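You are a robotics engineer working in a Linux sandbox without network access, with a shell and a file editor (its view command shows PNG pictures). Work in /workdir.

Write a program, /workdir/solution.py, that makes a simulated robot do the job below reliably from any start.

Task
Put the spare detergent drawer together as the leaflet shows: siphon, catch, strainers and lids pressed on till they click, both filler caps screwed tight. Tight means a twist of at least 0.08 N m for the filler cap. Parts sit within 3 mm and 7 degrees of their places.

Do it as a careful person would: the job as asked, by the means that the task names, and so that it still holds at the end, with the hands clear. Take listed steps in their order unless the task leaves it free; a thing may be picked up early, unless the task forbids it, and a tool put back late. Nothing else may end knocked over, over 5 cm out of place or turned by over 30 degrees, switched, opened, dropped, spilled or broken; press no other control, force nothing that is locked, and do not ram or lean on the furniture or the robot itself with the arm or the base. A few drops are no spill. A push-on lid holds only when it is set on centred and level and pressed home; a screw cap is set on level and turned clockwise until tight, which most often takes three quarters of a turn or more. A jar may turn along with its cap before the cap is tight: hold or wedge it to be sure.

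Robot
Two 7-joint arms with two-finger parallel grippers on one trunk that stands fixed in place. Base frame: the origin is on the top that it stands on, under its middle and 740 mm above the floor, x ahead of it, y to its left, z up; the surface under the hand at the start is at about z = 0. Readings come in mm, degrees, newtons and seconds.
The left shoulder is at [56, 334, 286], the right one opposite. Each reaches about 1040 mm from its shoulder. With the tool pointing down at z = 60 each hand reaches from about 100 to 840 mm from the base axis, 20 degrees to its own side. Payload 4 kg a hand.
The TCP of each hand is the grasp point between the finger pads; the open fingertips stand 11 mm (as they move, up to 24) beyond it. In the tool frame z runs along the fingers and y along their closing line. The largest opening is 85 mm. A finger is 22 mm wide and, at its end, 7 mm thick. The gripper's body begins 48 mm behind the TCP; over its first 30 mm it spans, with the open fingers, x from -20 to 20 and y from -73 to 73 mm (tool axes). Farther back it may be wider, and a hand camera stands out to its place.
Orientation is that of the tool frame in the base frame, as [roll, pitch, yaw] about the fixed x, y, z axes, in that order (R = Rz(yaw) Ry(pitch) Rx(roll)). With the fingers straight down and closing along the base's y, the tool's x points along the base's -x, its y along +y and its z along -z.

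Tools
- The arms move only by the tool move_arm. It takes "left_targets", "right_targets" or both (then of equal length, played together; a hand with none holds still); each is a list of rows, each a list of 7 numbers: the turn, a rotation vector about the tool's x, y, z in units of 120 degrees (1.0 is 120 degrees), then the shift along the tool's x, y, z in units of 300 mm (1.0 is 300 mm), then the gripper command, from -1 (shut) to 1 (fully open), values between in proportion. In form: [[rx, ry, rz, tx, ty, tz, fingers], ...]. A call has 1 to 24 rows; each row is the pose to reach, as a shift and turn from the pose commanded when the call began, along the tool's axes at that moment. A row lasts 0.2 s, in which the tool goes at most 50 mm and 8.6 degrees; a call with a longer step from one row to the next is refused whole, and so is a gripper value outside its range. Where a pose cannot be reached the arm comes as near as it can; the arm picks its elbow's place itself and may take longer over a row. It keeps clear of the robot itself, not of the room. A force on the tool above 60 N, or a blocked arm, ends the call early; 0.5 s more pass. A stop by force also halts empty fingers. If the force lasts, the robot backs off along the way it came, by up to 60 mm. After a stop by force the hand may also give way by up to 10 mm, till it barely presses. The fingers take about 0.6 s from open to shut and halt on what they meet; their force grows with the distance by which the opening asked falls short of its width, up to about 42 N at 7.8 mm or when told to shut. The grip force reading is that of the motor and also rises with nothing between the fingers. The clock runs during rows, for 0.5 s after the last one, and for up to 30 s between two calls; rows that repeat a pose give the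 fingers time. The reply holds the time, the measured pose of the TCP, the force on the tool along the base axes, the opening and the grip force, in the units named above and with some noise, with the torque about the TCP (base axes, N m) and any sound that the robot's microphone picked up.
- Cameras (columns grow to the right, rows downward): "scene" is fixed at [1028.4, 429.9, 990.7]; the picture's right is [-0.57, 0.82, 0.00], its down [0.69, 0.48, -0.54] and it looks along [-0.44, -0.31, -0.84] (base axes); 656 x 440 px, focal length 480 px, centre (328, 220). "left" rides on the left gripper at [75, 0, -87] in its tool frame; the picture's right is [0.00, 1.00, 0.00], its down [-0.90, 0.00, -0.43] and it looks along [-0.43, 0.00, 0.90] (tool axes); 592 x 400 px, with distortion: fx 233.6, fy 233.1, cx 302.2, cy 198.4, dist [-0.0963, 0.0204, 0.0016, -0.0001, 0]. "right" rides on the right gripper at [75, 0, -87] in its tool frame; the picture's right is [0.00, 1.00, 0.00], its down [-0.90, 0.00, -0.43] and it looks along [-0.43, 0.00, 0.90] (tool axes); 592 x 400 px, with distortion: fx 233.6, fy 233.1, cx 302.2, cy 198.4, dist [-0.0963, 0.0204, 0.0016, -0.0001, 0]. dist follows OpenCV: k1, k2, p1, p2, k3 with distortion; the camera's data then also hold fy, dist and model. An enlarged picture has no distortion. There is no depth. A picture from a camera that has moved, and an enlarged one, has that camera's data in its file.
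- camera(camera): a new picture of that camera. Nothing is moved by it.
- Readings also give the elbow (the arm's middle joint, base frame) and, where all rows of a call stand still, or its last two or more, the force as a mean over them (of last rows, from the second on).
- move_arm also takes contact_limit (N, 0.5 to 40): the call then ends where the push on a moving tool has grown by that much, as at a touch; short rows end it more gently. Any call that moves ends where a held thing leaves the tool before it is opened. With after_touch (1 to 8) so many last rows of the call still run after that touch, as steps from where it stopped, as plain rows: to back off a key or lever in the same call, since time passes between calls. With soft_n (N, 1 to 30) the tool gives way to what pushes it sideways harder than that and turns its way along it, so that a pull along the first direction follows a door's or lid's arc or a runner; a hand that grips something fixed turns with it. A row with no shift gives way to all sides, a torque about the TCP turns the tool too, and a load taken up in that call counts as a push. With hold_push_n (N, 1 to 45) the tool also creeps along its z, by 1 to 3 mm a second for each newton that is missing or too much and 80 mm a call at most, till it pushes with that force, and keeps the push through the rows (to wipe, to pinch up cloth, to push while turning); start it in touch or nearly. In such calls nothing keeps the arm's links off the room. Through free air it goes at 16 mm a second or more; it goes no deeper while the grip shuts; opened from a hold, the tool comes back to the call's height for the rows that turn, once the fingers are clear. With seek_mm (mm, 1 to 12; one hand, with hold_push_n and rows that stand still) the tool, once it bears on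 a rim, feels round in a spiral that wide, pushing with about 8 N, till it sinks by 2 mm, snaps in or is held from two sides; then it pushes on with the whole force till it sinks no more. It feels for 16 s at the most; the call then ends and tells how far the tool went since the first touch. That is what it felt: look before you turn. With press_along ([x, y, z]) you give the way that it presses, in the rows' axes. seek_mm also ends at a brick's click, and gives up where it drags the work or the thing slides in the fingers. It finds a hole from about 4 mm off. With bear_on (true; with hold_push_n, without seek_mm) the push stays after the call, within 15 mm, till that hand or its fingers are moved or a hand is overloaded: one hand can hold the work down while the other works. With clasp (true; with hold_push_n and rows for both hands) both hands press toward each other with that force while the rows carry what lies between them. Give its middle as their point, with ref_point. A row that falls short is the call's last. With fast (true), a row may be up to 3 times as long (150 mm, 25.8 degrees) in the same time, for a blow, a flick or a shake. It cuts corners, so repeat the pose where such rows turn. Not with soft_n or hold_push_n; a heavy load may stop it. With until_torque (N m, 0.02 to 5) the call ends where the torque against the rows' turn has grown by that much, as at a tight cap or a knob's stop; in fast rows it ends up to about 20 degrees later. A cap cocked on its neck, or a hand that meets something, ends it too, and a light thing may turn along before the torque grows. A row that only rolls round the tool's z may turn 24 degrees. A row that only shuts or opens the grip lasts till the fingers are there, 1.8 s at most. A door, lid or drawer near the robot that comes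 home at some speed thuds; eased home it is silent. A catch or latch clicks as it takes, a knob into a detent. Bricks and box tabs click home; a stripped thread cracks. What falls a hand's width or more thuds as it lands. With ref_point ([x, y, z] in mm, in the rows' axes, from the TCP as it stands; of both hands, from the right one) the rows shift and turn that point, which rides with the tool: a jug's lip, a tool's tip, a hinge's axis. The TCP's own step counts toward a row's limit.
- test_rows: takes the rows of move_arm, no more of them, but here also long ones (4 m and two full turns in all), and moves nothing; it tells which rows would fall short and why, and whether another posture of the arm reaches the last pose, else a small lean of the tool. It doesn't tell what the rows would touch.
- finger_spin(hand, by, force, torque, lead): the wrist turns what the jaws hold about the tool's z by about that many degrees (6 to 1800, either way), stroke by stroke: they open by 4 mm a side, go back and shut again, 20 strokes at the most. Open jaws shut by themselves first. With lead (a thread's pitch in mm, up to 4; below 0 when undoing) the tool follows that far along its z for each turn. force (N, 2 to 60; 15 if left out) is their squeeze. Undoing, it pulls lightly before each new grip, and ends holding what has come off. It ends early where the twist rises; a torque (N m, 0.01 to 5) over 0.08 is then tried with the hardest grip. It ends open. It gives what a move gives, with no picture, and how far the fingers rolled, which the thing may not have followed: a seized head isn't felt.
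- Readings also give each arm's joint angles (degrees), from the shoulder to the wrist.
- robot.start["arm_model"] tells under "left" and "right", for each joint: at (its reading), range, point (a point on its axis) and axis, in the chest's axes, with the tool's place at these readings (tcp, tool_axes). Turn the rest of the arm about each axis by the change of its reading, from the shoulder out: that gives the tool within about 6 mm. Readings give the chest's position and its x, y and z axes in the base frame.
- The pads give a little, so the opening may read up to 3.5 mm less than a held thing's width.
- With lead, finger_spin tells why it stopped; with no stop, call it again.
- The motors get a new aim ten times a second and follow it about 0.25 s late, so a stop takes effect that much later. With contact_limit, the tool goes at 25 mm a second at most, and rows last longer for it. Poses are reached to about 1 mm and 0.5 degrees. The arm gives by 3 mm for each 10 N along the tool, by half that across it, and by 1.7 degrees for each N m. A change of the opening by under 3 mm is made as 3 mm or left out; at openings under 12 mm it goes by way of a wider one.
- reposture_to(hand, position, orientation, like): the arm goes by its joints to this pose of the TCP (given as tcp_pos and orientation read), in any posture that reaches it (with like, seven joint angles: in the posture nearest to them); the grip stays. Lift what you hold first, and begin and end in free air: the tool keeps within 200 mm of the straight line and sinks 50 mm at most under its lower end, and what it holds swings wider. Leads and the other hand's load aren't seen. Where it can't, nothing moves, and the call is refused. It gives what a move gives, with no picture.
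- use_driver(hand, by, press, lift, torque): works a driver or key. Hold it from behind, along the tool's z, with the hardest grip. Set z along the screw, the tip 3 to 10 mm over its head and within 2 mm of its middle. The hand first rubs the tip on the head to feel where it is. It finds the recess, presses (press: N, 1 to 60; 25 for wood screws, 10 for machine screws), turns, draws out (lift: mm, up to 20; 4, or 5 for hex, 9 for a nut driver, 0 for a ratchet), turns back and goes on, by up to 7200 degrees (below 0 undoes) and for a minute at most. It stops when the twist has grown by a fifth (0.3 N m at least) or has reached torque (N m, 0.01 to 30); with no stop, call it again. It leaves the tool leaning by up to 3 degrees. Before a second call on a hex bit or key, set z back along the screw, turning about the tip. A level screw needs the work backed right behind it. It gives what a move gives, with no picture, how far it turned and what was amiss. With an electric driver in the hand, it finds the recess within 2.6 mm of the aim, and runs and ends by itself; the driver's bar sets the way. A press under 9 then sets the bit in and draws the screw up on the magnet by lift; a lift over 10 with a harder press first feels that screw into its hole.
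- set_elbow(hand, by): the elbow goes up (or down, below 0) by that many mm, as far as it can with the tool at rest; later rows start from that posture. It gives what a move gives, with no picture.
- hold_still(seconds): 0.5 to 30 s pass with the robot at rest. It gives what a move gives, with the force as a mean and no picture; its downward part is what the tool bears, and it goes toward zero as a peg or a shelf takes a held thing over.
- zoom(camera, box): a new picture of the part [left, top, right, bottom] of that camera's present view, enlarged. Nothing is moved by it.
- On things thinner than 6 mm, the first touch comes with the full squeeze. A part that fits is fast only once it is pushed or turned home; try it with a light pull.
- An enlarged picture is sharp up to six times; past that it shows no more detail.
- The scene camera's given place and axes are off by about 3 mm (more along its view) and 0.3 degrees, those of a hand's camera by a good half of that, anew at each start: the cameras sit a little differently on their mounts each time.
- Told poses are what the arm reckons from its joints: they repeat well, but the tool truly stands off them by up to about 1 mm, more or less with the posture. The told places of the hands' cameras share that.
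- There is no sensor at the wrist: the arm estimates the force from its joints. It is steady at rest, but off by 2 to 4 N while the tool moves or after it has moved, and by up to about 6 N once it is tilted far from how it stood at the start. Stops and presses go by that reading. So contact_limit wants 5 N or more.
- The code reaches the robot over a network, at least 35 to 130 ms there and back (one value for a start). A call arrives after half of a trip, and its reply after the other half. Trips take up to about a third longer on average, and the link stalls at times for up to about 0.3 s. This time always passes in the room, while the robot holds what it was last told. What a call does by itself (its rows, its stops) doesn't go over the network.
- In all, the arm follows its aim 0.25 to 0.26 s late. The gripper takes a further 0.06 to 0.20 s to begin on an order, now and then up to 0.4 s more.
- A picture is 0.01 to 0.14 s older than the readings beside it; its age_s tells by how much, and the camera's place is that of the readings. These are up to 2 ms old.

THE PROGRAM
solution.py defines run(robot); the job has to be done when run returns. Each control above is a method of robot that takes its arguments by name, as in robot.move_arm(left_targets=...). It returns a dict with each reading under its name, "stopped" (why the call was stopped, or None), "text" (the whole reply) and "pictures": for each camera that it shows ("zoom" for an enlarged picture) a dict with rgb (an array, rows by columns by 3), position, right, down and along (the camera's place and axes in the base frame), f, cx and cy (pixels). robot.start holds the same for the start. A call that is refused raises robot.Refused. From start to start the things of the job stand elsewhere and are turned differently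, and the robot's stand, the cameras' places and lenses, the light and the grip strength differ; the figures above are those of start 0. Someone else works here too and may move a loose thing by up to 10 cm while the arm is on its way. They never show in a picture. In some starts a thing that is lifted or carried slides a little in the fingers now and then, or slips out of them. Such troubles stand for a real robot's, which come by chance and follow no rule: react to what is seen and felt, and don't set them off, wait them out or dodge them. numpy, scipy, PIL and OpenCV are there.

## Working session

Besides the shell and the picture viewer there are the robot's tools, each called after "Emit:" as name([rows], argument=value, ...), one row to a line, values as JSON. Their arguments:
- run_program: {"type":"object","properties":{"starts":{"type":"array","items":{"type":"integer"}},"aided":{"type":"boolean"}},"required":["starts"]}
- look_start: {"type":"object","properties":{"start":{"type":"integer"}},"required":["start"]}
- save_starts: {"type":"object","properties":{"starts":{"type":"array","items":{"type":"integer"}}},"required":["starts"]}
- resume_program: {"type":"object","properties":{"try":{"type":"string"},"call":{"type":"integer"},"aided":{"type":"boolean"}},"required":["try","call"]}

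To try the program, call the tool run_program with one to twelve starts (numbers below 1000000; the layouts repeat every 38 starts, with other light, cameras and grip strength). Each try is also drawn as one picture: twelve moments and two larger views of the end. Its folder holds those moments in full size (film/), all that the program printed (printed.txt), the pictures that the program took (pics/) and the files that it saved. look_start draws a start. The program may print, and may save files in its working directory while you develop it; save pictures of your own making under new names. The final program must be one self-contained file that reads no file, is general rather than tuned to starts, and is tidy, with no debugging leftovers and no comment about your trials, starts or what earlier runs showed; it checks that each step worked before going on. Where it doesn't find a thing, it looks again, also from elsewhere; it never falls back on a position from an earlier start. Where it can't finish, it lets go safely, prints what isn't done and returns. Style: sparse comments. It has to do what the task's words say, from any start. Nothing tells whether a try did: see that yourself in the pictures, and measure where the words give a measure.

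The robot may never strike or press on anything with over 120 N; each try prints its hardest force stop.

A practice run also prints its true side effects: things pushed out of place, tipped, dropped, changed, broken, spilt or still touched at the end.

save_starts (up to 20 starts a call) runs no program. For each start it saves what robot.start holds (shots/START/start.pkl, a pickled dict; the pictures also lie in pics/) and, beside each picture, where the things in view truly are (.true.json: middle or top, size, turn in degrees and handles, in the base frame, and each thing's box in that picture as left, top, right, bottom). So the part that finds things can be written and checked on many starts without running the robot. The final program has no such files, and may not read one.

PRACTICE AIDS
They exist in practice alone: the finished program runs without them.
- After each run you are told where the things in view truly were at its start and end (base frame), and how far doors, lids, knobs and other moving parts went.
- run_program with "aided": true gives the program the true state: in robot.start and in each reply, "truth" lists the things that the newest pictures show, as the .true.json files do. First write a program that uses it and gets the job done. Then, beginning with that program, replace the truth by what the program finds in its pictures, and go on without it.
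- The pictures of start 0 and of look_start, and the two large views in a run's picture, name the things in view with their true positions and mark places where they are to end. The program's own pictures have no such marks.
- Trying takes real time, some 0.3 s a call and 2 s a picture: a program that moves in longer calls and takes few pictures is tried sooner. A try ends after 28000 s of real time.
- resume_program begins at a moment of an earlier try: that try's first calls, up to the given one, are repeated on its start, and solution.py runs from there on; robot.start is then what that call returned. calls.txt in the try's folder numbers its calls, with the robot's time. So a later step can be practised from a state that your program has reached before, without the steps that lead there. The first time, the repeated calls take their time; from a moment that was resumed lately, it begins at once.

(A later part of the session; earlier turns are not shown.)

Emit:
save_starts(starts=[183,300,301,302,303,304,305,306,307,308,309,310,311,312,313,314,315,316,317,318])

```text
shots/183: start.pkl, pics/000_scene.true.json, pics/000_right.true.json, pics/000_left.true.json
shots/300: start.pkl, pics/000_scene.true.json, pics/000_right.true.json, pics/000_left.true.json
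shots/301: start.pkl, pics/000_scene.true.json, pics/000_right.true.json, pics/000_left.true.json
shots/302: start.pkl, pics/000_scene.true.json, pics/000_right.true.json, pics/000_left.true.json
shots/303: start.pkl, pics/000_scene.true.json, pics/000_right.true.json, pics/000_left.true.json
shots/304: start.pkl, pics/000_scene.true.json, pics/000_right.true.json, pics/000_left.true.json
shots/305: start.pkl, pics/000_scene.true.json, pics/000_right.true.json, pics/000_left.true.json
shots/306: start.pkl, pics/000_scene.true.json, pics/000_right.true.json, pics/000_left.true.json
shots/307: start.pkl, pics/000_scene.true.json, pics/000_right.true.json, pics/000_left.true.json
shots/308: start.pkl, pics/000_scene.true.json, pics/000_right.true.json, pics/000_left.true.json
shots/309: start.pkl, pics/000_scene.true.json, pics/000_right.true.json, pics/000_left.true.json
shots/310: start.pkl, pics/000_scene.true.json, pics/000_right.true.json, pics/000_left.true.json
shots/311: start.pkl, pics/000_scene.true.json, pics/000_right.true.json, pics/000_left.true.json
shots/312: start.pkl, pics/000_scene.true.json, pics/000_right.true.json, pics/000_left.true.json
shots/313: start.pkl, pics/000_scene.true.json, pics/000_right.true.json, pics/000_left.true.json
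shots/314: start.pkl, pics/000_scene.true.json, pics/000_right.true.json, pics/000_left.true.json
shots/315: start.pkl, pics/000_scene.true.json, pics/000_right.true.json, pics/000_left.true.json
shots/316: start.pkl, pics/000_scene.true.json, pics/000_right.true.json, pics/000_left.true.json
shots/317: start.pkl, pics/000_scene.true.json, pics/000_right.true.json, pics/000_left.true.json
shots/318: start.pkl, pics/000_scene.true.json, pics/000_right.true.json, pics/000_left.true.json
```

Emit:
save_starts(starts=[319,320,321,322,323,324,325,326,327,328,329,330,331,332,333,334,335,336,337,338])

```text
shots/319: start.pkl, pics/000_scene.true.json, pics/000_right.true.json, pics/000_left.true.json
shots/320: start.pkl, pics/000_scene.true.json, pics/000_right.true.json, pics/000_left.true.json
shots/321: start.pkl, pics/000_scene.true.json, pics/000_right.true.json, pics/000_left.true.json
shots/322: start.pkl, pics/000_scene.true.json, pics/000_right.true.json, pics/000_left.true.json
shots/323: start.pkl, pics/000_scene.true.json, pics/000_right.true.json, pics/000_left.true.json
shots/324: start.pkl, pics/000_scene.true.json, pics/000_right.true.json, pics/000_left.true.json
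shots/325: start.pkl, pics/000_scene.true.json, pics/000_right.true.json, pics/000_left.true.json
shots/326: start.pkl, pics/000_scene.true.json, pics/000_right.true.json, pics/000_left.true.json
shots/327: start.pkl, pics/000_scene.true.json, pics/000_right.true.json, pics/000_left.true.json
shots/328: start.pkl, pics/000_scene.true.json, pics/000_right.true.json, pics/000_left.true.json
shots/329: start.pkl, pics/000_scene.true.json, pics/000_right.true.json, pics/000_left.true.json
shots/330: start.pkl, pics/000_scene.true.json, pics/000_right.true.json, pics/000_left.true.json
shots/331: start.pkl, pics/000_scene.true.json, pics/000_right.true.json, pics/000_left.true.json
shots/332: start.pkl, pics/000_scene.true.json, pics/000_right.true.json, pics/000_left.true.json
shots/333: start.pkl, pics/000_scene.true.json, pics/000_right.true.json, pics/000_left.true.json
shots/334: start.pkl, pics/000_scene.true.json, pics/000_right.true.json, pics/000_left.true.json
shots/335: start.pkl, pics/000_scene.true.json, pics/000_right.true.json, pics/000_left.true.json
shots/336: start.pkl, pics/000_scene.true.json, pics/000_right.true.json, pics/000_left.true.json
shots/337: start.pkl, pics/000_scene.true.json, pics/000_right.true.json, pics/000_left.true.json
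shots/338: start.pkl, pics/000_scene.true.json, pics/000_right.true.json, pics/000_left.true.json
```

```bash
cd /workdir && export OPENBLAS_NUM_THREADS=1; cat dev/setup.py; cat > dev/large.py <<'EOF'
exec(open('/workdir/dev/shot.py').read())
class FR:
    class Refused(Exception): pass
def setup(i):
    r=FR(); r.start=pickle.load(open(f'shots/{i}/start.pkl','rb')); job=Job(r)
    views=[]
    for h in job.hands:
        b=h.blockers()+h.other.blockers(); p=undist(h.lens); h.balance=table_balance(View(p,blockers=b)); views.append(View(p,blockers=b,balance=h.balance))
    arms=[x for h in job.hands for x in h.blockers()]; p=r.start['pictures']['scene']
    views.append(View(p,blockers=arms,balance=table_balance(View(p,blockers=arms))))
    job.overview=lambda:views
    TT={t['name']:t for t in truth_of(i)}
    return job,views,TT
def err(T,t,kind):
    return np.linalg.norm((apply(T,kind.shape.middle)-t['centre'])[:2]),abs(wrap(np.degrees(np.arctan2(T[1,0],T[0,0]))-t['yaw']))
ALL=sorted(map(int,os.listdir('shots')))
EOF
cat > t32.py <<'EOF'
exec(open('/workdir/dev/large.py').read())
tints={'cream':cream,'mix':pale(.5,3),'white':pale(.8,1.5),'bright':pale(1.,0)}
K=leaflet_kind()
for i in ALL[int(sys.argv[1])::2]:
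    job,views,TT=setup(i); th=job.leaflet; th.kind=K; masks=[uncovered(v,job.room.screens()) for v in views]; out=f'{i:3d}'
    for n,t in tints.items():
        K.tint=t
        fits=[job.identify(th,views,T,wobble=3.0) for T in sightings(K,views,masks,most=12)]
        ok=[err(F.T,TT['leaflet'],K) for F in fits]; ok=[d<20 and a<5 for d,a in ok]
        g=max([F for F,o in zip(fits,ok) if o],key=lambda F:F.worth,default=Fit(None)); b=max([F for F,o in zip(fits,ok) if not o],key=lambda F:F.worth,default=Fit(None))
        out+=f' | {n} {g.worth:.2f} {g.score:.2f} / {b.worth:.2f} {b.score:.2f}'
    print(out,flush=True)
EOF
(timeout 570 python3 t32.py 0 > /tmp/l0.txt 2>&1 &); timeout 570 python3 t32.py 1 > /tmp/l1.txt 2>&1; sleep 2; sort -n /tmp/l0.txt /tmp/l1.txt
```

```text
exec(open('dev/lib.py').read())
class R: pass
def setup(i):
    r=R(); r.start=pickle.load(open(f'shots/{i}/start.pkl','rb'))
    H=[Hand(r,'left'),Hand(r,'right')]; H[0].other,H[1].other=H[1],H[0]
    leaflet,tray,_,parts=the_things(); from_truth(truth_of(i),leaflet,tray,parts)
    room=Room(H,leaflet,[tray]+parts)
    room.widen(np.array([p.middle for p in parts if p.known]),130); room.widen(apply(leaflet.T,leaflet.shape.corners),1)
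    room.table+=[p.middle[:2] for p in parts if p.known]
    for b in truth_of(i):
        if b['name'] in('catch block','dish brush'): room.clutter.append(Shape([block(*b['size'])]).boxes.at(pose(turn(Z,b['yaw']),b['centre'])))
    return H,room,leaflet,tray,parts
  0 | cream 0.59 0.72 / 0.13 0.35 | mix 0.52 0.71 / 0.13 0.37 | white 0.47 0.70 / 0.12 0.36 | bright 0.40 0.70 / 0.09 0.36
  1 | cream 0.42 0.67 / 0.11 0.45 | mix 0.47 0.69 / 0.01 0.13 | white 0.46 0.66 / -0.00 0.21 | bright 0.44 0.65 / 0.11 0.44
  2 | cream 0.64 0.71 / 0.07 0.30 | mix 0.59 0.71 / 0.08 0.33 | white 0.51 0.71 / 0.10 0.34 | bright 0.48 0.72 / 0.05 0.21
  3 | cream 0.59 0.75 / 0.23 0.29 | mix 0.60 0.76 / 0.07 0.27 | white 0.53 0.75 / 0.12 0.24 | bright 0.46 0.74 / 0.03 0.26
  4 | cream 0.53 0.68 / 0.02 0.24 | mix 0.56 0.70 / 0.02 0.18 | white 0.51 0.69 / 0.02 0.19 | bright 0.46 0.69 / 0.02 0.25
  5 | cream 0.51 0.67 / 0.05 0.22 | mix 0.47 0.65 / 0.08 0.24 | white 0.43 0.65 / 0.08 0.24 | bright 0.39 0.64 / 0.04 0.18
  6 | cream 0.62 0.72 / 0.03 0.29 | mix 0.60 0.73 / 0.04 0.26 | white 0.53 0.72 / 0.04 0.24 | bright 0.49 0.72 / 0.04 0.24
  7 | cream 0.50 0.70 / 0.17 0.38 | mix 0.48 0.71 / 0.16 0.38 | white 0.44 0.71 / 0.14 0.37 | bright 0.42 0.70 / 0.03 0.21
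  8 | cream 0.45 0.66 / 0.06 0.23 | mix 0.43 0.63 / 0.05 0.18 | white 0.41 0.65 / 0.06 0.32 | bright 0.40 0.64 / 0.05 0.25
  9 | cream 0.65 0.72 / 0.05 0.21 | mix 0.59 0.71 / 0.04 0.25 | white 0.53 0.71 / 0.04 0.21 | bright 0.48 0.71 / 0.03 0.23
 10 | cream 0.55 0.71 / 0.04 0.22 | mix 0.51 0.71 / 0.04 0.24 | white 0.50 0.71 / 0.04 0.16 | bright 0.48 0.70 / 0.04 0.21
 11 | cream 0.63 0.75 / 0.03 0.23 | mix 0.58 0.73 / 0.04 0.23 | white 0.53 0.72 / 0.04 0.23 | bright 0.49 0.72 / 0.05 0.23
 12 | cream 0.47 0.59 / 0.09 0.31 | mix 0.39 0.57 / 0.06 0.30 | white 0.38 0.60 / 0.03 0.26 | bright 0.33 0.60 / 0.05 0.30
 13 | cream 0.61 0.72 / 0.04 0.26 | mix 0.56 0.73 / 0.05 0.21 | white 0.54 0.72 / 0.06 0.27 | bright 0.50 0.72 / 0.07 0.27
 14 | cream 0.49 0.69 / 0.13 0.28 | mix 0.55 0.71 / 0.18 0.26 | white 0.59 0.72 / 0.08 0.25 | bright 0.58 0.71 / 0.09 0.29
 15 | cream 0.56 0.68 / 0.06 0.23 | mix 0.60 0.70 / 0.07 0.24 | white 0.52 0.69 / 0.01 0.18 | bright 0.49 0.68 / 0.03 0.16
 16 | cream 0.45 0.67 / 0.02 0.31 | mix 0.43 0.67 / -0.00 0.17 | white 0.46 0.67 / 0.00 0.00 | bright 0.47 0.67 / 0.00 0.31
 17 | cream 0.33 0.60 / 0.07 0.30 | mix 0.38 0.62 / 0.05 0.30 | white 0.37 0.62 / 0.05 0.29 | bright 0.35 0.62 / 0.00 0.00
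 18 | cream 0.61 0.72 / 0.06 0.23 | mix 0.60 0.71 / 0.06 0.27 | white 0.55 0.71 / 0.03 0.27 | bright 0.51 0.70 / 0.05 0.16
 19 | cream 0.45 0.62 / 0.07 0.29 | mix 0.47 0.62 / 0.06 0.26 | white 0.44 0.62 / 0.06 0.26 | bright 0.40 0.62 / 0.06 0.26
 20 | cream 0.82 0.82 / 0.06 0.25 | mix 0.81 0.83 / 0.07 0.17 | white 0.76 0.82 / 0.01 0.20 | bright 0.68 0.82 / 0.02 0.18
 21 | cream 0.49 0.68 / 0.07 0.26 | mix 0.46 0.65 / 0.01 0.18 | white 0.41 0.64 / 0.02 0.23 | bright 0.39 0.64 / 0.07 0.20
 22 | cream 0.60 0.73 / 0.02 0.18 | mix 0.57 0.72 / 0.02 0.20 | white 0.56 0.72 / 0.01 0.20 | bright 0.53 0.72 / -0.00 0.20
 23 | cream 0.59 0.73 / 0.13 0.39 | mix 0.53 0.74 / 0.09 0.25 | white 0.49 0.74 / 0.09 0.29 | bright 0.49 0.74 / 0.08 0.25
 24 | cream 0.78 0.93 / 0.08 0.30 | mix 0.76 0.93 / 0.07 0.30 | white 0.76 0.93 / 0.06 0.29 | bright 0.80 0.93 / 0.05 0.24
 25 | cream 0.77 0.79 / 0.07 0.26 | mix 0.75 0.78 / 0.07 0.25 | white 0.70 0.79 / 0.05 0.21 | bright 0.65 0.79 / 0.08 0.31
 26 | cream 0.47 0.69 / 0.02 0.16 | mix 0.46 0.69 / 0.05 0.19 | white 0.44 0.69 / 0.14 0.47 | bright 0.40 0.68 / 0.34 0.46
 27 | cream 0.59 0.76 / 0.03 0.28 | mix 0.53 0.78 / 0.03 0.27 | white 0.54 0.79 / 0.04 0.26 | bright 0.51 0.79 / 0.08 0.23
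 28 | cream 0.51 0.69 / 0.07 0.25 | mix 0.53 0.71 / 0.09 0.23 | white 0.53 0.71 / 0.01 0.23 | bright 0.47 0.70 / 0.01 0.23
 29 | cream 0.57 0.69 / 0.02 0.12 | mix 0.59 0.71 / 0.02 0.17 | white 0.54 0.71 / 0.03 0.32 | bright 0.52 0.70 / 0.00 0.26
 30 | cream 0.65 0.74 / 0.05 0.30 | mix 0.69 0.77 / 0.04 0.24 | white 0.68 0.79 / 0.07 0.20 | bright 0.64 0.78 / 0.06 0.19
 31 | cream 0.59 0.70 / 0.11 0.31 | mix 0.56 0.69 / 0.04 0.24 | white 0.52 0.68 / 0.05 0.25 | bright 0.47 0.67 / 0.07 0.24
 32 | cream 0.25 0.67 / 0.06 0.31 | mix 0.26 0.69 / 0.07 0.31 | white 0.24 0.70 / 0.06 0.32 | bright 0.00 0.00 / 0.00 0.00
 33 | cream 0.75 0.79 / 0.07 0.17 | mix 0.67 0.79 / 0.05 0.19 | white 0.61 0.79 / 0.03 0.22 | bright 0.57 0.78 / 0.03 0.24
 34 | cream 0.52 0.74 / 0.07 0.28 | mix 0.61 0.74 / 0.05 0.28 | white 0.58 0.73 / 0.04 0.29 | bright 0.53 0.72 / 0.05 0.34
 35 | cream 0.63 0.75 / 0.06 0.29 | mix 0.63 0.75 / 0.05 0.26 | white 0.61 0.75 / 0.01 0.19 | bright 0.57 0.75 / 0.00 0.00
 36 | cream 0.58 0.69 / 0.05 0.25 | mix 0.50 0.68 / 0.03 0.13 | white 0.42 0.68 / 0.03 0.23 | bright 0.38 0.68 / 0.03 0.26
 37 | cream 0.67 0.78 / 0.06 0.23 | mix 0.66 0.78 / 0.03 0.21 | white 0.65 0.79 / 0.07 0.23 | bright 0.63 0.79 / 0.08 0.23
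183 | cream 0.00 0.00 / 0.13 0.36 | mix 0.00 0.00 / 0.16 0.45 | white 0.47 0.74 / 0.10 0.33 | bright 0.56 0.75 / 0.09 0.33
300 | cream 0.59 0.78 / 0.07 0.33 | mix 0.66 0.80 / 0.05 0.37 | white 0.72 0.80 / 0.07 0.24 | bright 0.71 0.80 / 0.03 0.19
301 | cream 0.52 0.70 / 0.05 0.23 | mix 0.53 0.72 / 0.04 0.21 | white 0.55 0.72 / 0.06 0.23 | bright 0.53 0.72 / 0.03 0.21
302 | cream 0.52 0.69 / 0.05 0.21 | mix 0.48 0.70 / 0.03 0.17 | white 0.42 0.70 / 0.04 0.25 | bright 0.36 0.69 / 0.04 0.18
303 | cream 0.59 0.77 / 0.11 0.38 | mix 0.59 0.77 / 0.05 0.34 | white 0.63 0.78 / 0.05 0.32 | bright 0.63 0.78 / 0.08 0.31
304 | cream 0.52 0.68 / 0.11 0.37 | mix 0.46 0.65 / 0.11 0.36 | white 0.43 0.65 / 0.10 0.34 | bright 0.41 0.65 / 0.05 0.22
305 | cream 0.44 0.71 / 0.06 0.17 | mix 0.49 0.72 / 0.10 0.50 | white 0.51 0.72 / 0.08 0.16 | bright 0.49 0.72 / 0.05 0.16
306 | cream 0.72 0.79 / 0.03 0.22 | mix 0.66 0.77 / 0.07 0.27 | white 0.62 0.76 / 0.09 0.29 | bright 0.57 0.76 / 0.08 0.30
307 | cream 0.63 0.74 / 0.06 0.22 | mix 0.64 0.75 / 0.05 0.20 | white 0.59 0.76 / 0.08 0.21 | bright 0.56 0.76 / 0.07 0.20
308 | cream 0.50 0.68 / 0.05 0.20 | mix 0.51 0.69 / 0.03 0.20 | white 0.48 0.69 / 0.03 0.23 | bright 0.43 0.69 / 0.03 0.23
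309 | cream 0.65 0.72 / 0.10 0.40 | mix 0.53 0.70 / 0.10 0.39 | white 0.46 0.70 / 0.10 0.39 | bright 0.42 0.69 / 0.02 0.19
310 | cream 0.55 0.68 / 0.14 0.42 | mix 0.52 0.68 / 0.01 0.19 | white 0.48 0.69 / 0.05 0.22 | bright 0.46 0.70 / 0.03 0.24
311 | cream 0.50 0.68 / 0.03 0.30 | mix 0.49 0.67 / 0.03 0.22 | white 0.47 0.68 / 0.03 0.22 | bright 0.45 0.68 / 0.04 0.21
312 | cream 0.52 0.69 / 0.09 0.31 | mix 0.48 0.68 / 0.08 0.30 | white 0.46 0.68 / 0.08 0.32 | bright 0.43 0.67 / 0.07 0.33
313 | cream 0.64 0.75 / 0.05 0.30 | mix 0.60 0.75 / 0.04 0.23 | white 0.57 0.75 / 0.04 0.23 | bright 0.55 0.75 / 0.04 0.24
314 | cream 0.61 0.77 / 0.12 0.23 | mix 0.61 0.77 / 0.04 0.24 | white 0.59 0.77 / 0.06 0.22 | bright 0.57 0.77 / 0.01 0.21
315 | cream 0.58 0.72 / 0.05 0.29 | mix 0.61 0.74 / 0.03 0.28 | white 0.57 0.73 / 0.03 0.19 | bright 0.54 0.73 / 0.01 0.22
316 | cream 0.36 0.61 / 0.14 0.25 | mix 0.34 0.63 / 0.07 0.26 | white 0.35 0.62 / 0.03 0.27 | bright 0.32 0.62 / 0.05 0.20
317 | cream 0.52 0.71 / 0.06 0.28 | mix 0.48 0.71 / 0.04 0.25 | white 0.48 0.70 / 0.06 0.24 | bright 0.46 0.70 / 0.07 0.30
318 | cream 0.56 0.73 / 0.07 0.29 | mix 0.58 0.73 / 0.05 0.32 | white 0.55 0.72 / 0.25 0.36 | bright 0.53 0.72 / 0.04 0.27
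319 | cream 0.58 0.72 / 0.17 0.49 | mix 0.58 0.74 / 0.06 0.24 | white 0.57 0.73 / 0.09 0.38 | bright 0.52 0.73 / 0.05 0.28
320 | cream 0.54 0.73 / 0.05 0.25 | mix 0.59 0.72 / -0.00 0.21 | white 0.58 0.71 / 0.02 0.26 | bright 0.55 0.71 / 0.00 0.00
321 | cream 0.50 0.71 / 0.03 0.30 | mix 0.45 0.69 / 0.03 0.23 | white 0.43 0.69 / 0.04 0.23 | bright 0.40 0.69 / 0.00 0.00
322 | cream 0.67 0.73 / 0.07 0.25 | mix 0.58 0.71 / 0.07 0.25 | white 0.51 0.71 / 0.11 0.35 | bright 0.46 0.71 / 0.11 0.35
323 | cream 0.64 0.79 / 0.07 0.32 | mix 0.55 0.77 / 0.03 0.27 | white 0.52 0.77 / 0.02 0.24 | bright 0.51 0.77 / 0.05 0.20
324 | cream 0.62 0.71 / 0.07 0.32 | mix 0.56 0.72 / 0.06 0.27 | white 0.46 0.72 / 0.02 0.23 | bright 0.40 0.72 / 0.02 0.23
325 | cream 0.60 0.73 / 0.12 0.29 | mix 0.57 0.72 / 0.06 0.28 | white 0.54 0.73 / 0.04 0.18 | bright 0.49 0.73 / 0.05 0.22
326 | cream 0.55 0.67 / 0.05 0.31 | mix 0.49 0.68 / 0.03 0.18 | white 0.46 0.69 / 0.04 0.22 | bright 0.45 0.70 / 0.08 0.27
327 | cream 0.38 0.79 / 0.12 0.38 | mix 0.57 0.81 / 0.08 0.28 | white 0.58 0.81 / 0.08 0.26 | bright 0.54 0.80 / 0.08 0.33
328 | cream 0.72 0.74 / 0.08 0.27 | mix 0.70 0.75 / 0.05 0.27 | white 0.67 0.75 / 0.06 0.26 | bright 0.64 0.76 / 0.02 0.19
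329 | cream 0.63 0.68 / 0.04 0.25 | mix 0.56 0.69 / 0.04 0.24 | white 0.51 0.69 / 0.04 0.20 | bright 0.49 0.69 / 0.03 0.24
330 | cream 0.42 0.70 / 0.05 0.23 | mix 0.39 0.69 / 0.00 0.19 | white 0.40 0.70 / 0.09 0.22 | bright 0.39 0.70 / 0.04 0.24
331 | cream 0.39 0.65 / 0.13 0.36 | mix 0.45 0.69 / 0.12 0.36 | white 0.55 0.70 / 0.03 0.16 | bright 0.53 0.70 / 0.08 0.20
332 | cream 0.50 0.64 / 0.04 0.22 | mix 0.48 0.66 / 0.03 0.24 | white 0.42 0.66 / 0.02 0.26 | bright 0.39 0.65 / 0.03 0.19
333 | cream 0.50 0.67 / 0.09 0.40 | mix 0.61 0.74 / 0.08 0.40 | white 0.67 0.76 / 0.08 0.40 | bright 0.65 0.76 / 0.06 0.23
334 | cream 0.53 0.72 / 0.04 0.31 | mix 0.53 0.72 / 0.04 0.30 | white 0.52 0.71 / 0.07 0.28 | bright 0.50 0.71 / 0.04 0.25
335 | cream 0.61 0.72 / 0.06 0.25 | mix 0.55 0.71 / 0.08 0.26 | white 0.51 0.71 / 0.08 0.26 | bright 0.48 0.71 / 0.08 0.25
336 | cream 0.55 0.73 / 0.12 0.37 | mix 0.54 0.74 / 0.11 0.37 | white 0.53 0.74 / 0.10 0.36 | bright 0.49 0.74 / 0.08 0.35
337 | cream 0.55 0.71 / 0.06 0.30 | mix 0.59 0.75 / 0.01 0.21 | white 0.57 0.75 / 0.03 0.24 | bright 0.54 0.75 / 0.06 0.27
338 | cream 0.62 0.77 / 0.10 0.27 | mix 0.63 0.78 / 0.07 0.26 | white 0.67 0.79 / 0.07 0.25 | bright 0.69 0.79 / 0.05 0.24
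```

```bash
cd /workdir && export OPENBLAS_NUM_THREADS=1; cat > t32.py <<'EOF'
exec(open('/workdir/dev/large.py').read())
K=leaflet_kind(); KT=tray_kind(); K.tint=white
for i in ALL[int(sys.argv[1])::2]:
    job,views,TT=setup(i); out=f'{i:3d}'
    for th,k,n in ((job.leaflet,K,'leaflet'),(job.tray,KT,'detergent drawer tray')):
        th.kind=k; masks=[uncovered(v,job.room.screens()) for v in views]
        fits=[job.identify(th,views,T,wobble=3.0) for T in sightings(k,views,masks,most=12)]
        ok=[err(F.T,TT[n],k) for F in fits]; ok=[d<20 and (a<5 or a>175 and k is KT) for d,a in ok]
        g=max([F for F,o in zip(fits,ok) if o],key=lambda F:F.worth,default=Fit(None)); b=max([F for F,o in zip(fits,ok) if not o],key=lambda F:F.worth,default=Fit(None))
        out+=f' | {g.worth:.2f} {g.score:.2f} / {b.worth:.2f} {b.score:.2f}'
        if g.T is not None: th.put(g.T)
    print(out,flush=True)
EOF
(timeout 570 python3 t32.py 0 > /tmp/l0.txt 2>&1 &); timeout 570 python3 t32.py 1 > /tmp/l1.txt 2>&1; sleep 5; sort -n /tmp/l0.txt /tmp/l1.txt | paste - -
```

```text
  0 | 0.47 0.70 / 0.10 0.35 | 0.48 0.55 / 0.07 0.29	  1 | 0.46 0.66 / 0.01 0.14 | 0.32 0.52 / 0.16 0.33
  2 | 0.51 0.71 / 0.10 0.34 | 0.41 0.52 / 0.03 0.12	  3 | 0.53 0.75 / 0.05 0.48 | 0.35 0.55 / 0.18 0.32
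  4 | 0.51 0.69 / 0.02 0.19 | 0.31 0.49 / 0.12 0.35	  5 | 0.43 0.65 / -0.00 0.22 | 0.44 0.56 / 0.09 0.22
  6 | 0.53 0.72 / 0.04 0.24 | 0.44 0.56 / 0.10 0.32	  7 | 0.44 0.71 / 0.14 0.37 | 0.40 0.57 / 0.08 0.25
  8 | 0.41 0.65 / 0.06 0.39 | 0.46 0.56 / 0.12 0.26	  9 | 0.53 0.71 / 0.04 0.24 | 0.54 0.57 / 0.07 0.23
 10 | 0.50 0.71 / 0.03 0.15 | 0.23 0.49 / 0.04 0.25	 11 | 0.53 0.72 / 0.03 0.27 | 0.25 0.53 / 0.14 0.38
 12 | 0.38 0.60 / 0.02 0.17 | 0.31 0.49 / 0.12 0.29	 13 | 0.54 0.72 / 0.06 0.27 | 0.42 0.55 / 0.06 0.22
 14 | 0.59 0.72 / 0.05 0.17 | 0.33 0.51 / 0.13 0.37	 15 | 0.52 0.69 / 0.04 0.21 | 0.35 0.48 / 0.06 0.26
 16 | 0.46 0.67 / 0.01 0.25 | 0.34 0.55 / 0.11 0.33	 17 | 0.37 0.62 / 0.00 0.00 | 0.40 0.54 / 0.09 0.28
 18 | 0.55 0.71 / 0.06 0.27 | 0.47 0.60 / 0.09 0.27	 19 | 0.44 0.62 / 0.06 0.26 | 0.49 0.59 / 0.04 0.17
 20 | 0.76 0.82 / 0.01 0.20 | 0.56 0.58 / 0.12 0.28	 21 | 0.41 0.64 / 0.02 0.18 | 0.29 0.49 / 0.10 0.34
 22 | 0.56 0.72 / 0.04 0.18 | 0.36 0.46 / 0.00 0.00	 23 | 0.00 0.00 / 0.08 0.29 | 0.34 0.46 / 0.23 0.41
 24 | 0.76 0.93 / 0.04 0.24 | 0.45 0.56 / 0.00 0.00	 25 | 0.70 0.79 / 0.05 0.20 | 0.50 0.62 / -0.00 0.22
 26 | 0.44 0.69 / 0.09 0.19 | 0.40 0.59 / 0.15 0.47	 27 | 0.54 0.79 / 0.03 0.20 | 0.32 0.47 / 0.10 0.33
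 28 | 0.53 0.71 / 0.01 0.23 | 0.39 0.50 / 0.15 0.35	 29 | 0.54 0.71 / 0.05 0.31 | 0.48 0.59 / 0.09 0.28
 30 | 0.68 0.79 / 0.07 0.20 | 0.35 0.46 / 0.14 0.38	 31 | 0.52 0.68 / 0.03 0.18 | 0.55 0.60 / 0.12 0.31
 32 | 0.00 0.00 / 0.00 0.00 | 0.38 0.55 / 0.08 0.26	 33 | 0.61 0.79 / 0.03 0.22 | 0.21 0.46 / 0.10 0.36
 34 | 0.58 0.73 / 0.04 0.22 | 0.00 0.00 / 0.15 0.40	 35 | 0.61 0.75 / 0.03 0.23 | 0.54 0.59 / 0.14 0.35
 36 | 0.42 0.68 / 0.03 0.15 | 0.52 0.59 / 0.07 0.24	 37 | 0.65 0.79 / 0.01 0.19 | 0.44 0.53 / 0.12 0.29
183 | 0.47 0.74 / 0.10 0.33 | 0.27 0.51 / 0.12 0.32	300 | 0.72 0.80 / 0.03 0.19 | 0.21 0.51 / 0.13 0.32
301 | 0.55 0.72 / 0.06 0.23 | 0.58 0.62 / 0.07 0.35	302 | 0.42 0.70 / 0.04 0.20 | 0.48 0.59 / 0.08 0.26
303 | 0.63 0.78 / 0.04 0.22 | 0.48 0.54 / 0.08 0.27	304 | 0.43 0.65 / 0.01 0.18 | 0.41 0.50 / 0.07 0.25
305 | 0.51 0.72 / 0.08 0.16 | 0.50 0.58 / 0.16 0.29	306 | 0.62 0.76 / 0.03 0.22 | 0.35 0.54 / 0.21 0.33
307 | 0.59 0.76 / 0.08 0.21 | 0.44 0.57 / 0.00 0.00	308 | 0.48 0.69 / 0.03 0.23 | 0.35 0.55 / 0.10 0.35
309 | 0.46 0.70 / 0.02 0.19 | 0.55 0.63 / 0.07 0.21	310 | 0.48 0.69 / 0.05 0.22 | 0.57 0.59 / 0.07 0.18
311 | 0.47 0.68 / 0.03 0.22 | 0.24 0.47 / 0.10 0.31	312 | 0.46 0.68 / 0.05 0.28 | 0.49 0.55 / 0.03 0.23
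313 | 0.57 0.75 / 0.04 0.23 | 0.36 0.52 / 0.08 0.23	314 | 0.59 0.77 / 0.06 0.22 | 0.49 0.58 / 0.09 0.27
315 | 0.57 0.73 / 0.05 0.28 | 0.41 0.48 / 0.08 0.35	316 | 0.35 0.62 / 0.01 0.22 | 0.20 0.44 / 0.07 0.29
317 | 0.48 0.70 / 0.06 0.24 | 0.49 0.54 / 0.06 0.21	318 | 0.55 0.72 / 0.25 0.36 | 0.18 0.41 / 0.04 0.21
319 | 0.57 0.73 / 0.09 0.38 | 0.41 0.51 / 0.11 0.24	320 | 0.58 0.71 / 0.02 0.21 | 0.25 0.48 / 0.09 0.33
321 | 0.43 0.69 / 0.04 0.23 | 0.46 0.55 / 0.03 0.27	322 | 0.51 0.71 / 0.11 0.35 | 0.49 0.59 / 0.05 0.21
323 | 0.52 0.77 / 0.02 0.24 | 0.41 0.55 / 0.12 0.32	324 | 0.46 0.72 / 0.02 0.23 | 0.55 0.60 / 0.08 0.25
325 | 0.54 0.73 / 0.03 0.25 | 0.58 0.61 / 0.10 0.26	326 | 0.46 0.69 / 0.04 0.22 | 0.45 0.53 / 0.00 0.00
327 | 0.58 0.81 / 0.08 0.26 | 0.42 0.56 / 0.07 0.29	328 | 0.67 0.75 / 0.04 0.24 | 0.60 0.62 / 0.04 0.24
329 | 0.51 0.69 / 0.04 0.24 | 0.47 0.56 / 0.11 0.30	330 | 0.40 0.70 / 0.04 0.24 | 0.23 0.46 / 0.07 0.29
331 | 0.55 0.70 / 0.03 0.16 | 0.25 0.49 / 0.03 0.22	332 | 0.42 0.66 / 0.02 0.26 | 0.49 0.61 / 0.17 0.31
333 | 0.67 0.76 / 0.08 0.40 | 0.35 0.49 / 0.09 0.24	334 | 0.52 0.71 / 0.03 0.21 | 0.31 0.51 / 0.04 0.17
335 | 0.51 0.71 / 0.08 0.26 | 0.51 0.57 / 0.10 0.30	336 | 0.53 0.74 / 0.02 0.24 | 0.45 0.55 / 0.08 0.26
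338 | 0.67 0.79 / 0.07 0.25 | 0.23 0.47 / 0.09 0.30	
```

```bash
cd /workdir && export OPENBLAS_NUM_THREADS=1; grep -n "stopped (\|TROUBLE\|LIES\|DROP\|take\|work_free" runs/039_start206/log.txt | sed "s/{'hardest.*//" | cut -c1-230 | sed -n 1,75p
```

```text
20: 100.5 #140 take powder flap cost 3 left
26: 124.2 DROP powder flap from [260.5 140.6 132.6] by 7
28: 127.2   TROUBLE the powder flap has slipped from the left hand
32: 130.7   LIES powder flap [263.4 112.   32. ] tilt 0 TRUE ([265.0, 113.0, 32.0], 0, [0.0, 64.0])
33: 130.7 #171 take powder flap cost 3 left
39: 168.1   #194 reposture_to stopped (left hand): the held thing left the tool 
40: 168.1   TROUBLE the powder flap has slipped from the left hand
62: 322.9   TROUBLE not found: powder flap
74: 390.6   LIES powder flap [ 324.5 -126.3   34.9] tilt 36 TRUE ([324.0, -125.0, 36.0], 37, [4.0, 68.0])
75: 390.6 #424 take powder flap cost 8 right
96: 439.3 #463 take release catch cost 16 left
99: 452.8   TROUBLE the release catch is no longer where it was
101: 453.9 #473 take release catch cost 17 left
103: 457.0 #478 take release catch cost 33 right
111: 487.4 DROP release catch from [719.7  29.8 108.7] by 127
113: 491.1   TROUBLE the release catch has slipped from the right hand
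121: 534.5 #544 work_free release catch
124: 547.8   LIES release catc [654.8 614.4   8.2] tilt 72 TRUE None
125: 547.8 #555 take release catch cost 9 left
142: 732.4 #676 work_free release catch
144: 746.3   LIES release catc [390.8 621.6   8.2] tilt 72 TRUE None
145: 746.3 #689 take release catch cost 9 left
160: 932.0   LIES release catc [409.1  94.4  57.7] tilt 46 TRUE ([587.0, -96.0, 12.0], 90, [3.0, 21.0])
161: 932.0 #805 take release catch cost 21 left
165: 963.3   LIES release catc [417.  127.2  25.1] tilt 63 TRUE ([587.0, -96.0, 12.0], 90, [3.0, 21.0])
166: 963.3 #831 take release catch cost 21 left
189:1169.5   TROUBLE not found: release catch
193:1194.5   TROUBLE the left hand did not arrive: out of reach
196:1223.8   TROUBLE the left hand did not arrive: out of reach
204:1325.8   TROUBLE the left hand did not arrive: out of reach
208:1358.6   LIES release catc [411.4 131.7  26. ] tilt 72 TRUE ([587.0, -96.0, 12.0], 90, [3.0, 21.0])
209:1358.6 #1075 take release catch cost 23 left
212:1389.5   LIES release catc [413.2 136.   23.9] tilt 50 TRUE ([587.0, -96.0, 12.0], 90, [3.0, 21.0])
213:1389.5 #1091 take release catch cost 8 right
233:1561.9   TROUBLE the right hand did not arrive: out of reach
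238:1619.1   TROUBLE not found: release catch
246:1683.4 #1266 work_free release catch
248:1698.3   LIES release catc [412.  128.   30.7] tilt 34 TRUE ([587.0, -96.0, 12.0], 90, [3.0, 21.0])
249:1698.3 #1279 take release catch cost 8 right
270:1907.6   TROUBLE not found: release catch
285:2068.5 #1549 work_free release catch
287:2082.0   LIES release catc [628.8 615.5   8.2] tilt 72 TRUE None
288:2082.0 #1562 take release catch cost 8 left
305:2292.8   LIES release catc [415.  124.6  26. ] tilt 72 TRUE ([587.0, -96.0, 12.0], 90, [3.0, 21.0])
306:2292.8 #1698 take release catch cost 26 right
317:2415.2 #1784 work_free release catch
319:2433.5   LIES release catc [444.4 137.4  15.5] tilt 12 TRUE ([587.0, -96.0, 12.0], 90, [3.0, 21.0])
320:2433.5 #1797 take release catch cost 15 right
335:2586.2 #1904 work_free release catch
338:2608.8   LIES release catc [636.1 613.1   8.2] tilt 72 TRUE None
339:2608.8 #1917 take release catch cost 8 left
359:2854.0   LIES release catc [419.8 141.   21.8] tilt 180 TRUE ([587.0, -96.0, 12.0], 90, [3.0, 21.0])
360:2854.0 #2058 take release catch cost 22 left
383:3116.4   TROUBLE not found: release catch
391:3178.1   LIES release catc [421.4 119.6  21.8] tilt 180 TRUE ([587.0, -96.0, 12.0], 90, [3.0, 21.0])
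392:3178.1 #2251 take release catch cost 21 left
409:3365.2   LIES release catc [750.5 625.8   8.2] tilt 72 TRUE None
410:3365.2 #2370 take release catch cost 8 left
411:3378.9   #2371 reposture_to stopped (left hand): the force on the tool passed its limit at 72 N (the readings are from after the stop); th 
412:3378.9   TROUBLE the left hand did not arrive: stopped (left hand): the force on the tool passed its limit at 72 N (the readings are from after the stop); the commanded pose is now the measured one
414:3378.9   LIES release catc [750.5 625.8   8.2] tilt 72 TRUE None
415:3378.9 #2371 take release catch cost 9 left
416:3383.8   #2372 reposture_to stopped (left hand): the force on the tool passed its limit at 73 N (the readings are from after the stop); th 
417:3383.8   TROUBLE the left hand did not arrive: stopped (left hand): the force on the tool passed its limit at 73 N (the readings are from after the stop); the commanded pose is now the measured one
419:3383.8   LIES release catc [750.5 625.8   8.2] tilt 72 TRUE None
420:3383.8 #2372 take release catch cost 25 left
421:3386.2   #2373 reposture_to stopped (left hand): the force on the tool passed its limit at 62 N (the readings are from after the stop); th 
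422:3386.2   TROUBLE the left hand did not arrive: stopped (left hand): the force on the tool passed its limit at 62 N (the readings are from after the stop); the commanded pose is now the measured one
424:3386.2   LIES release catc [750.5 625.8   8.2] tilt 72 TRUE None
425:3386.2 #2373 take release catch cost 24 left
426:3389.7   #2374 reposture_to stopped (left hand): the force on the tool passed its limit at 87 N (the readings are from after the stop); th 
427:3389.7   TROUBLE the left hand did not arrive: stopped (left hand): the force on the tool passed its limit at 87 N (the readings are from after the stop); the commanded pose is now the measured one
429:3389.7   LIES release catc [750.5 625.8   8.2] tilt 72 TRUE None
430:3389.7 #2374 take release catch cost 40 left
431:3392.3   #2375 reposture_to stopped (left hand): the force on the tool passed its limit at 64 N (the readings are from after the stop); th 
```

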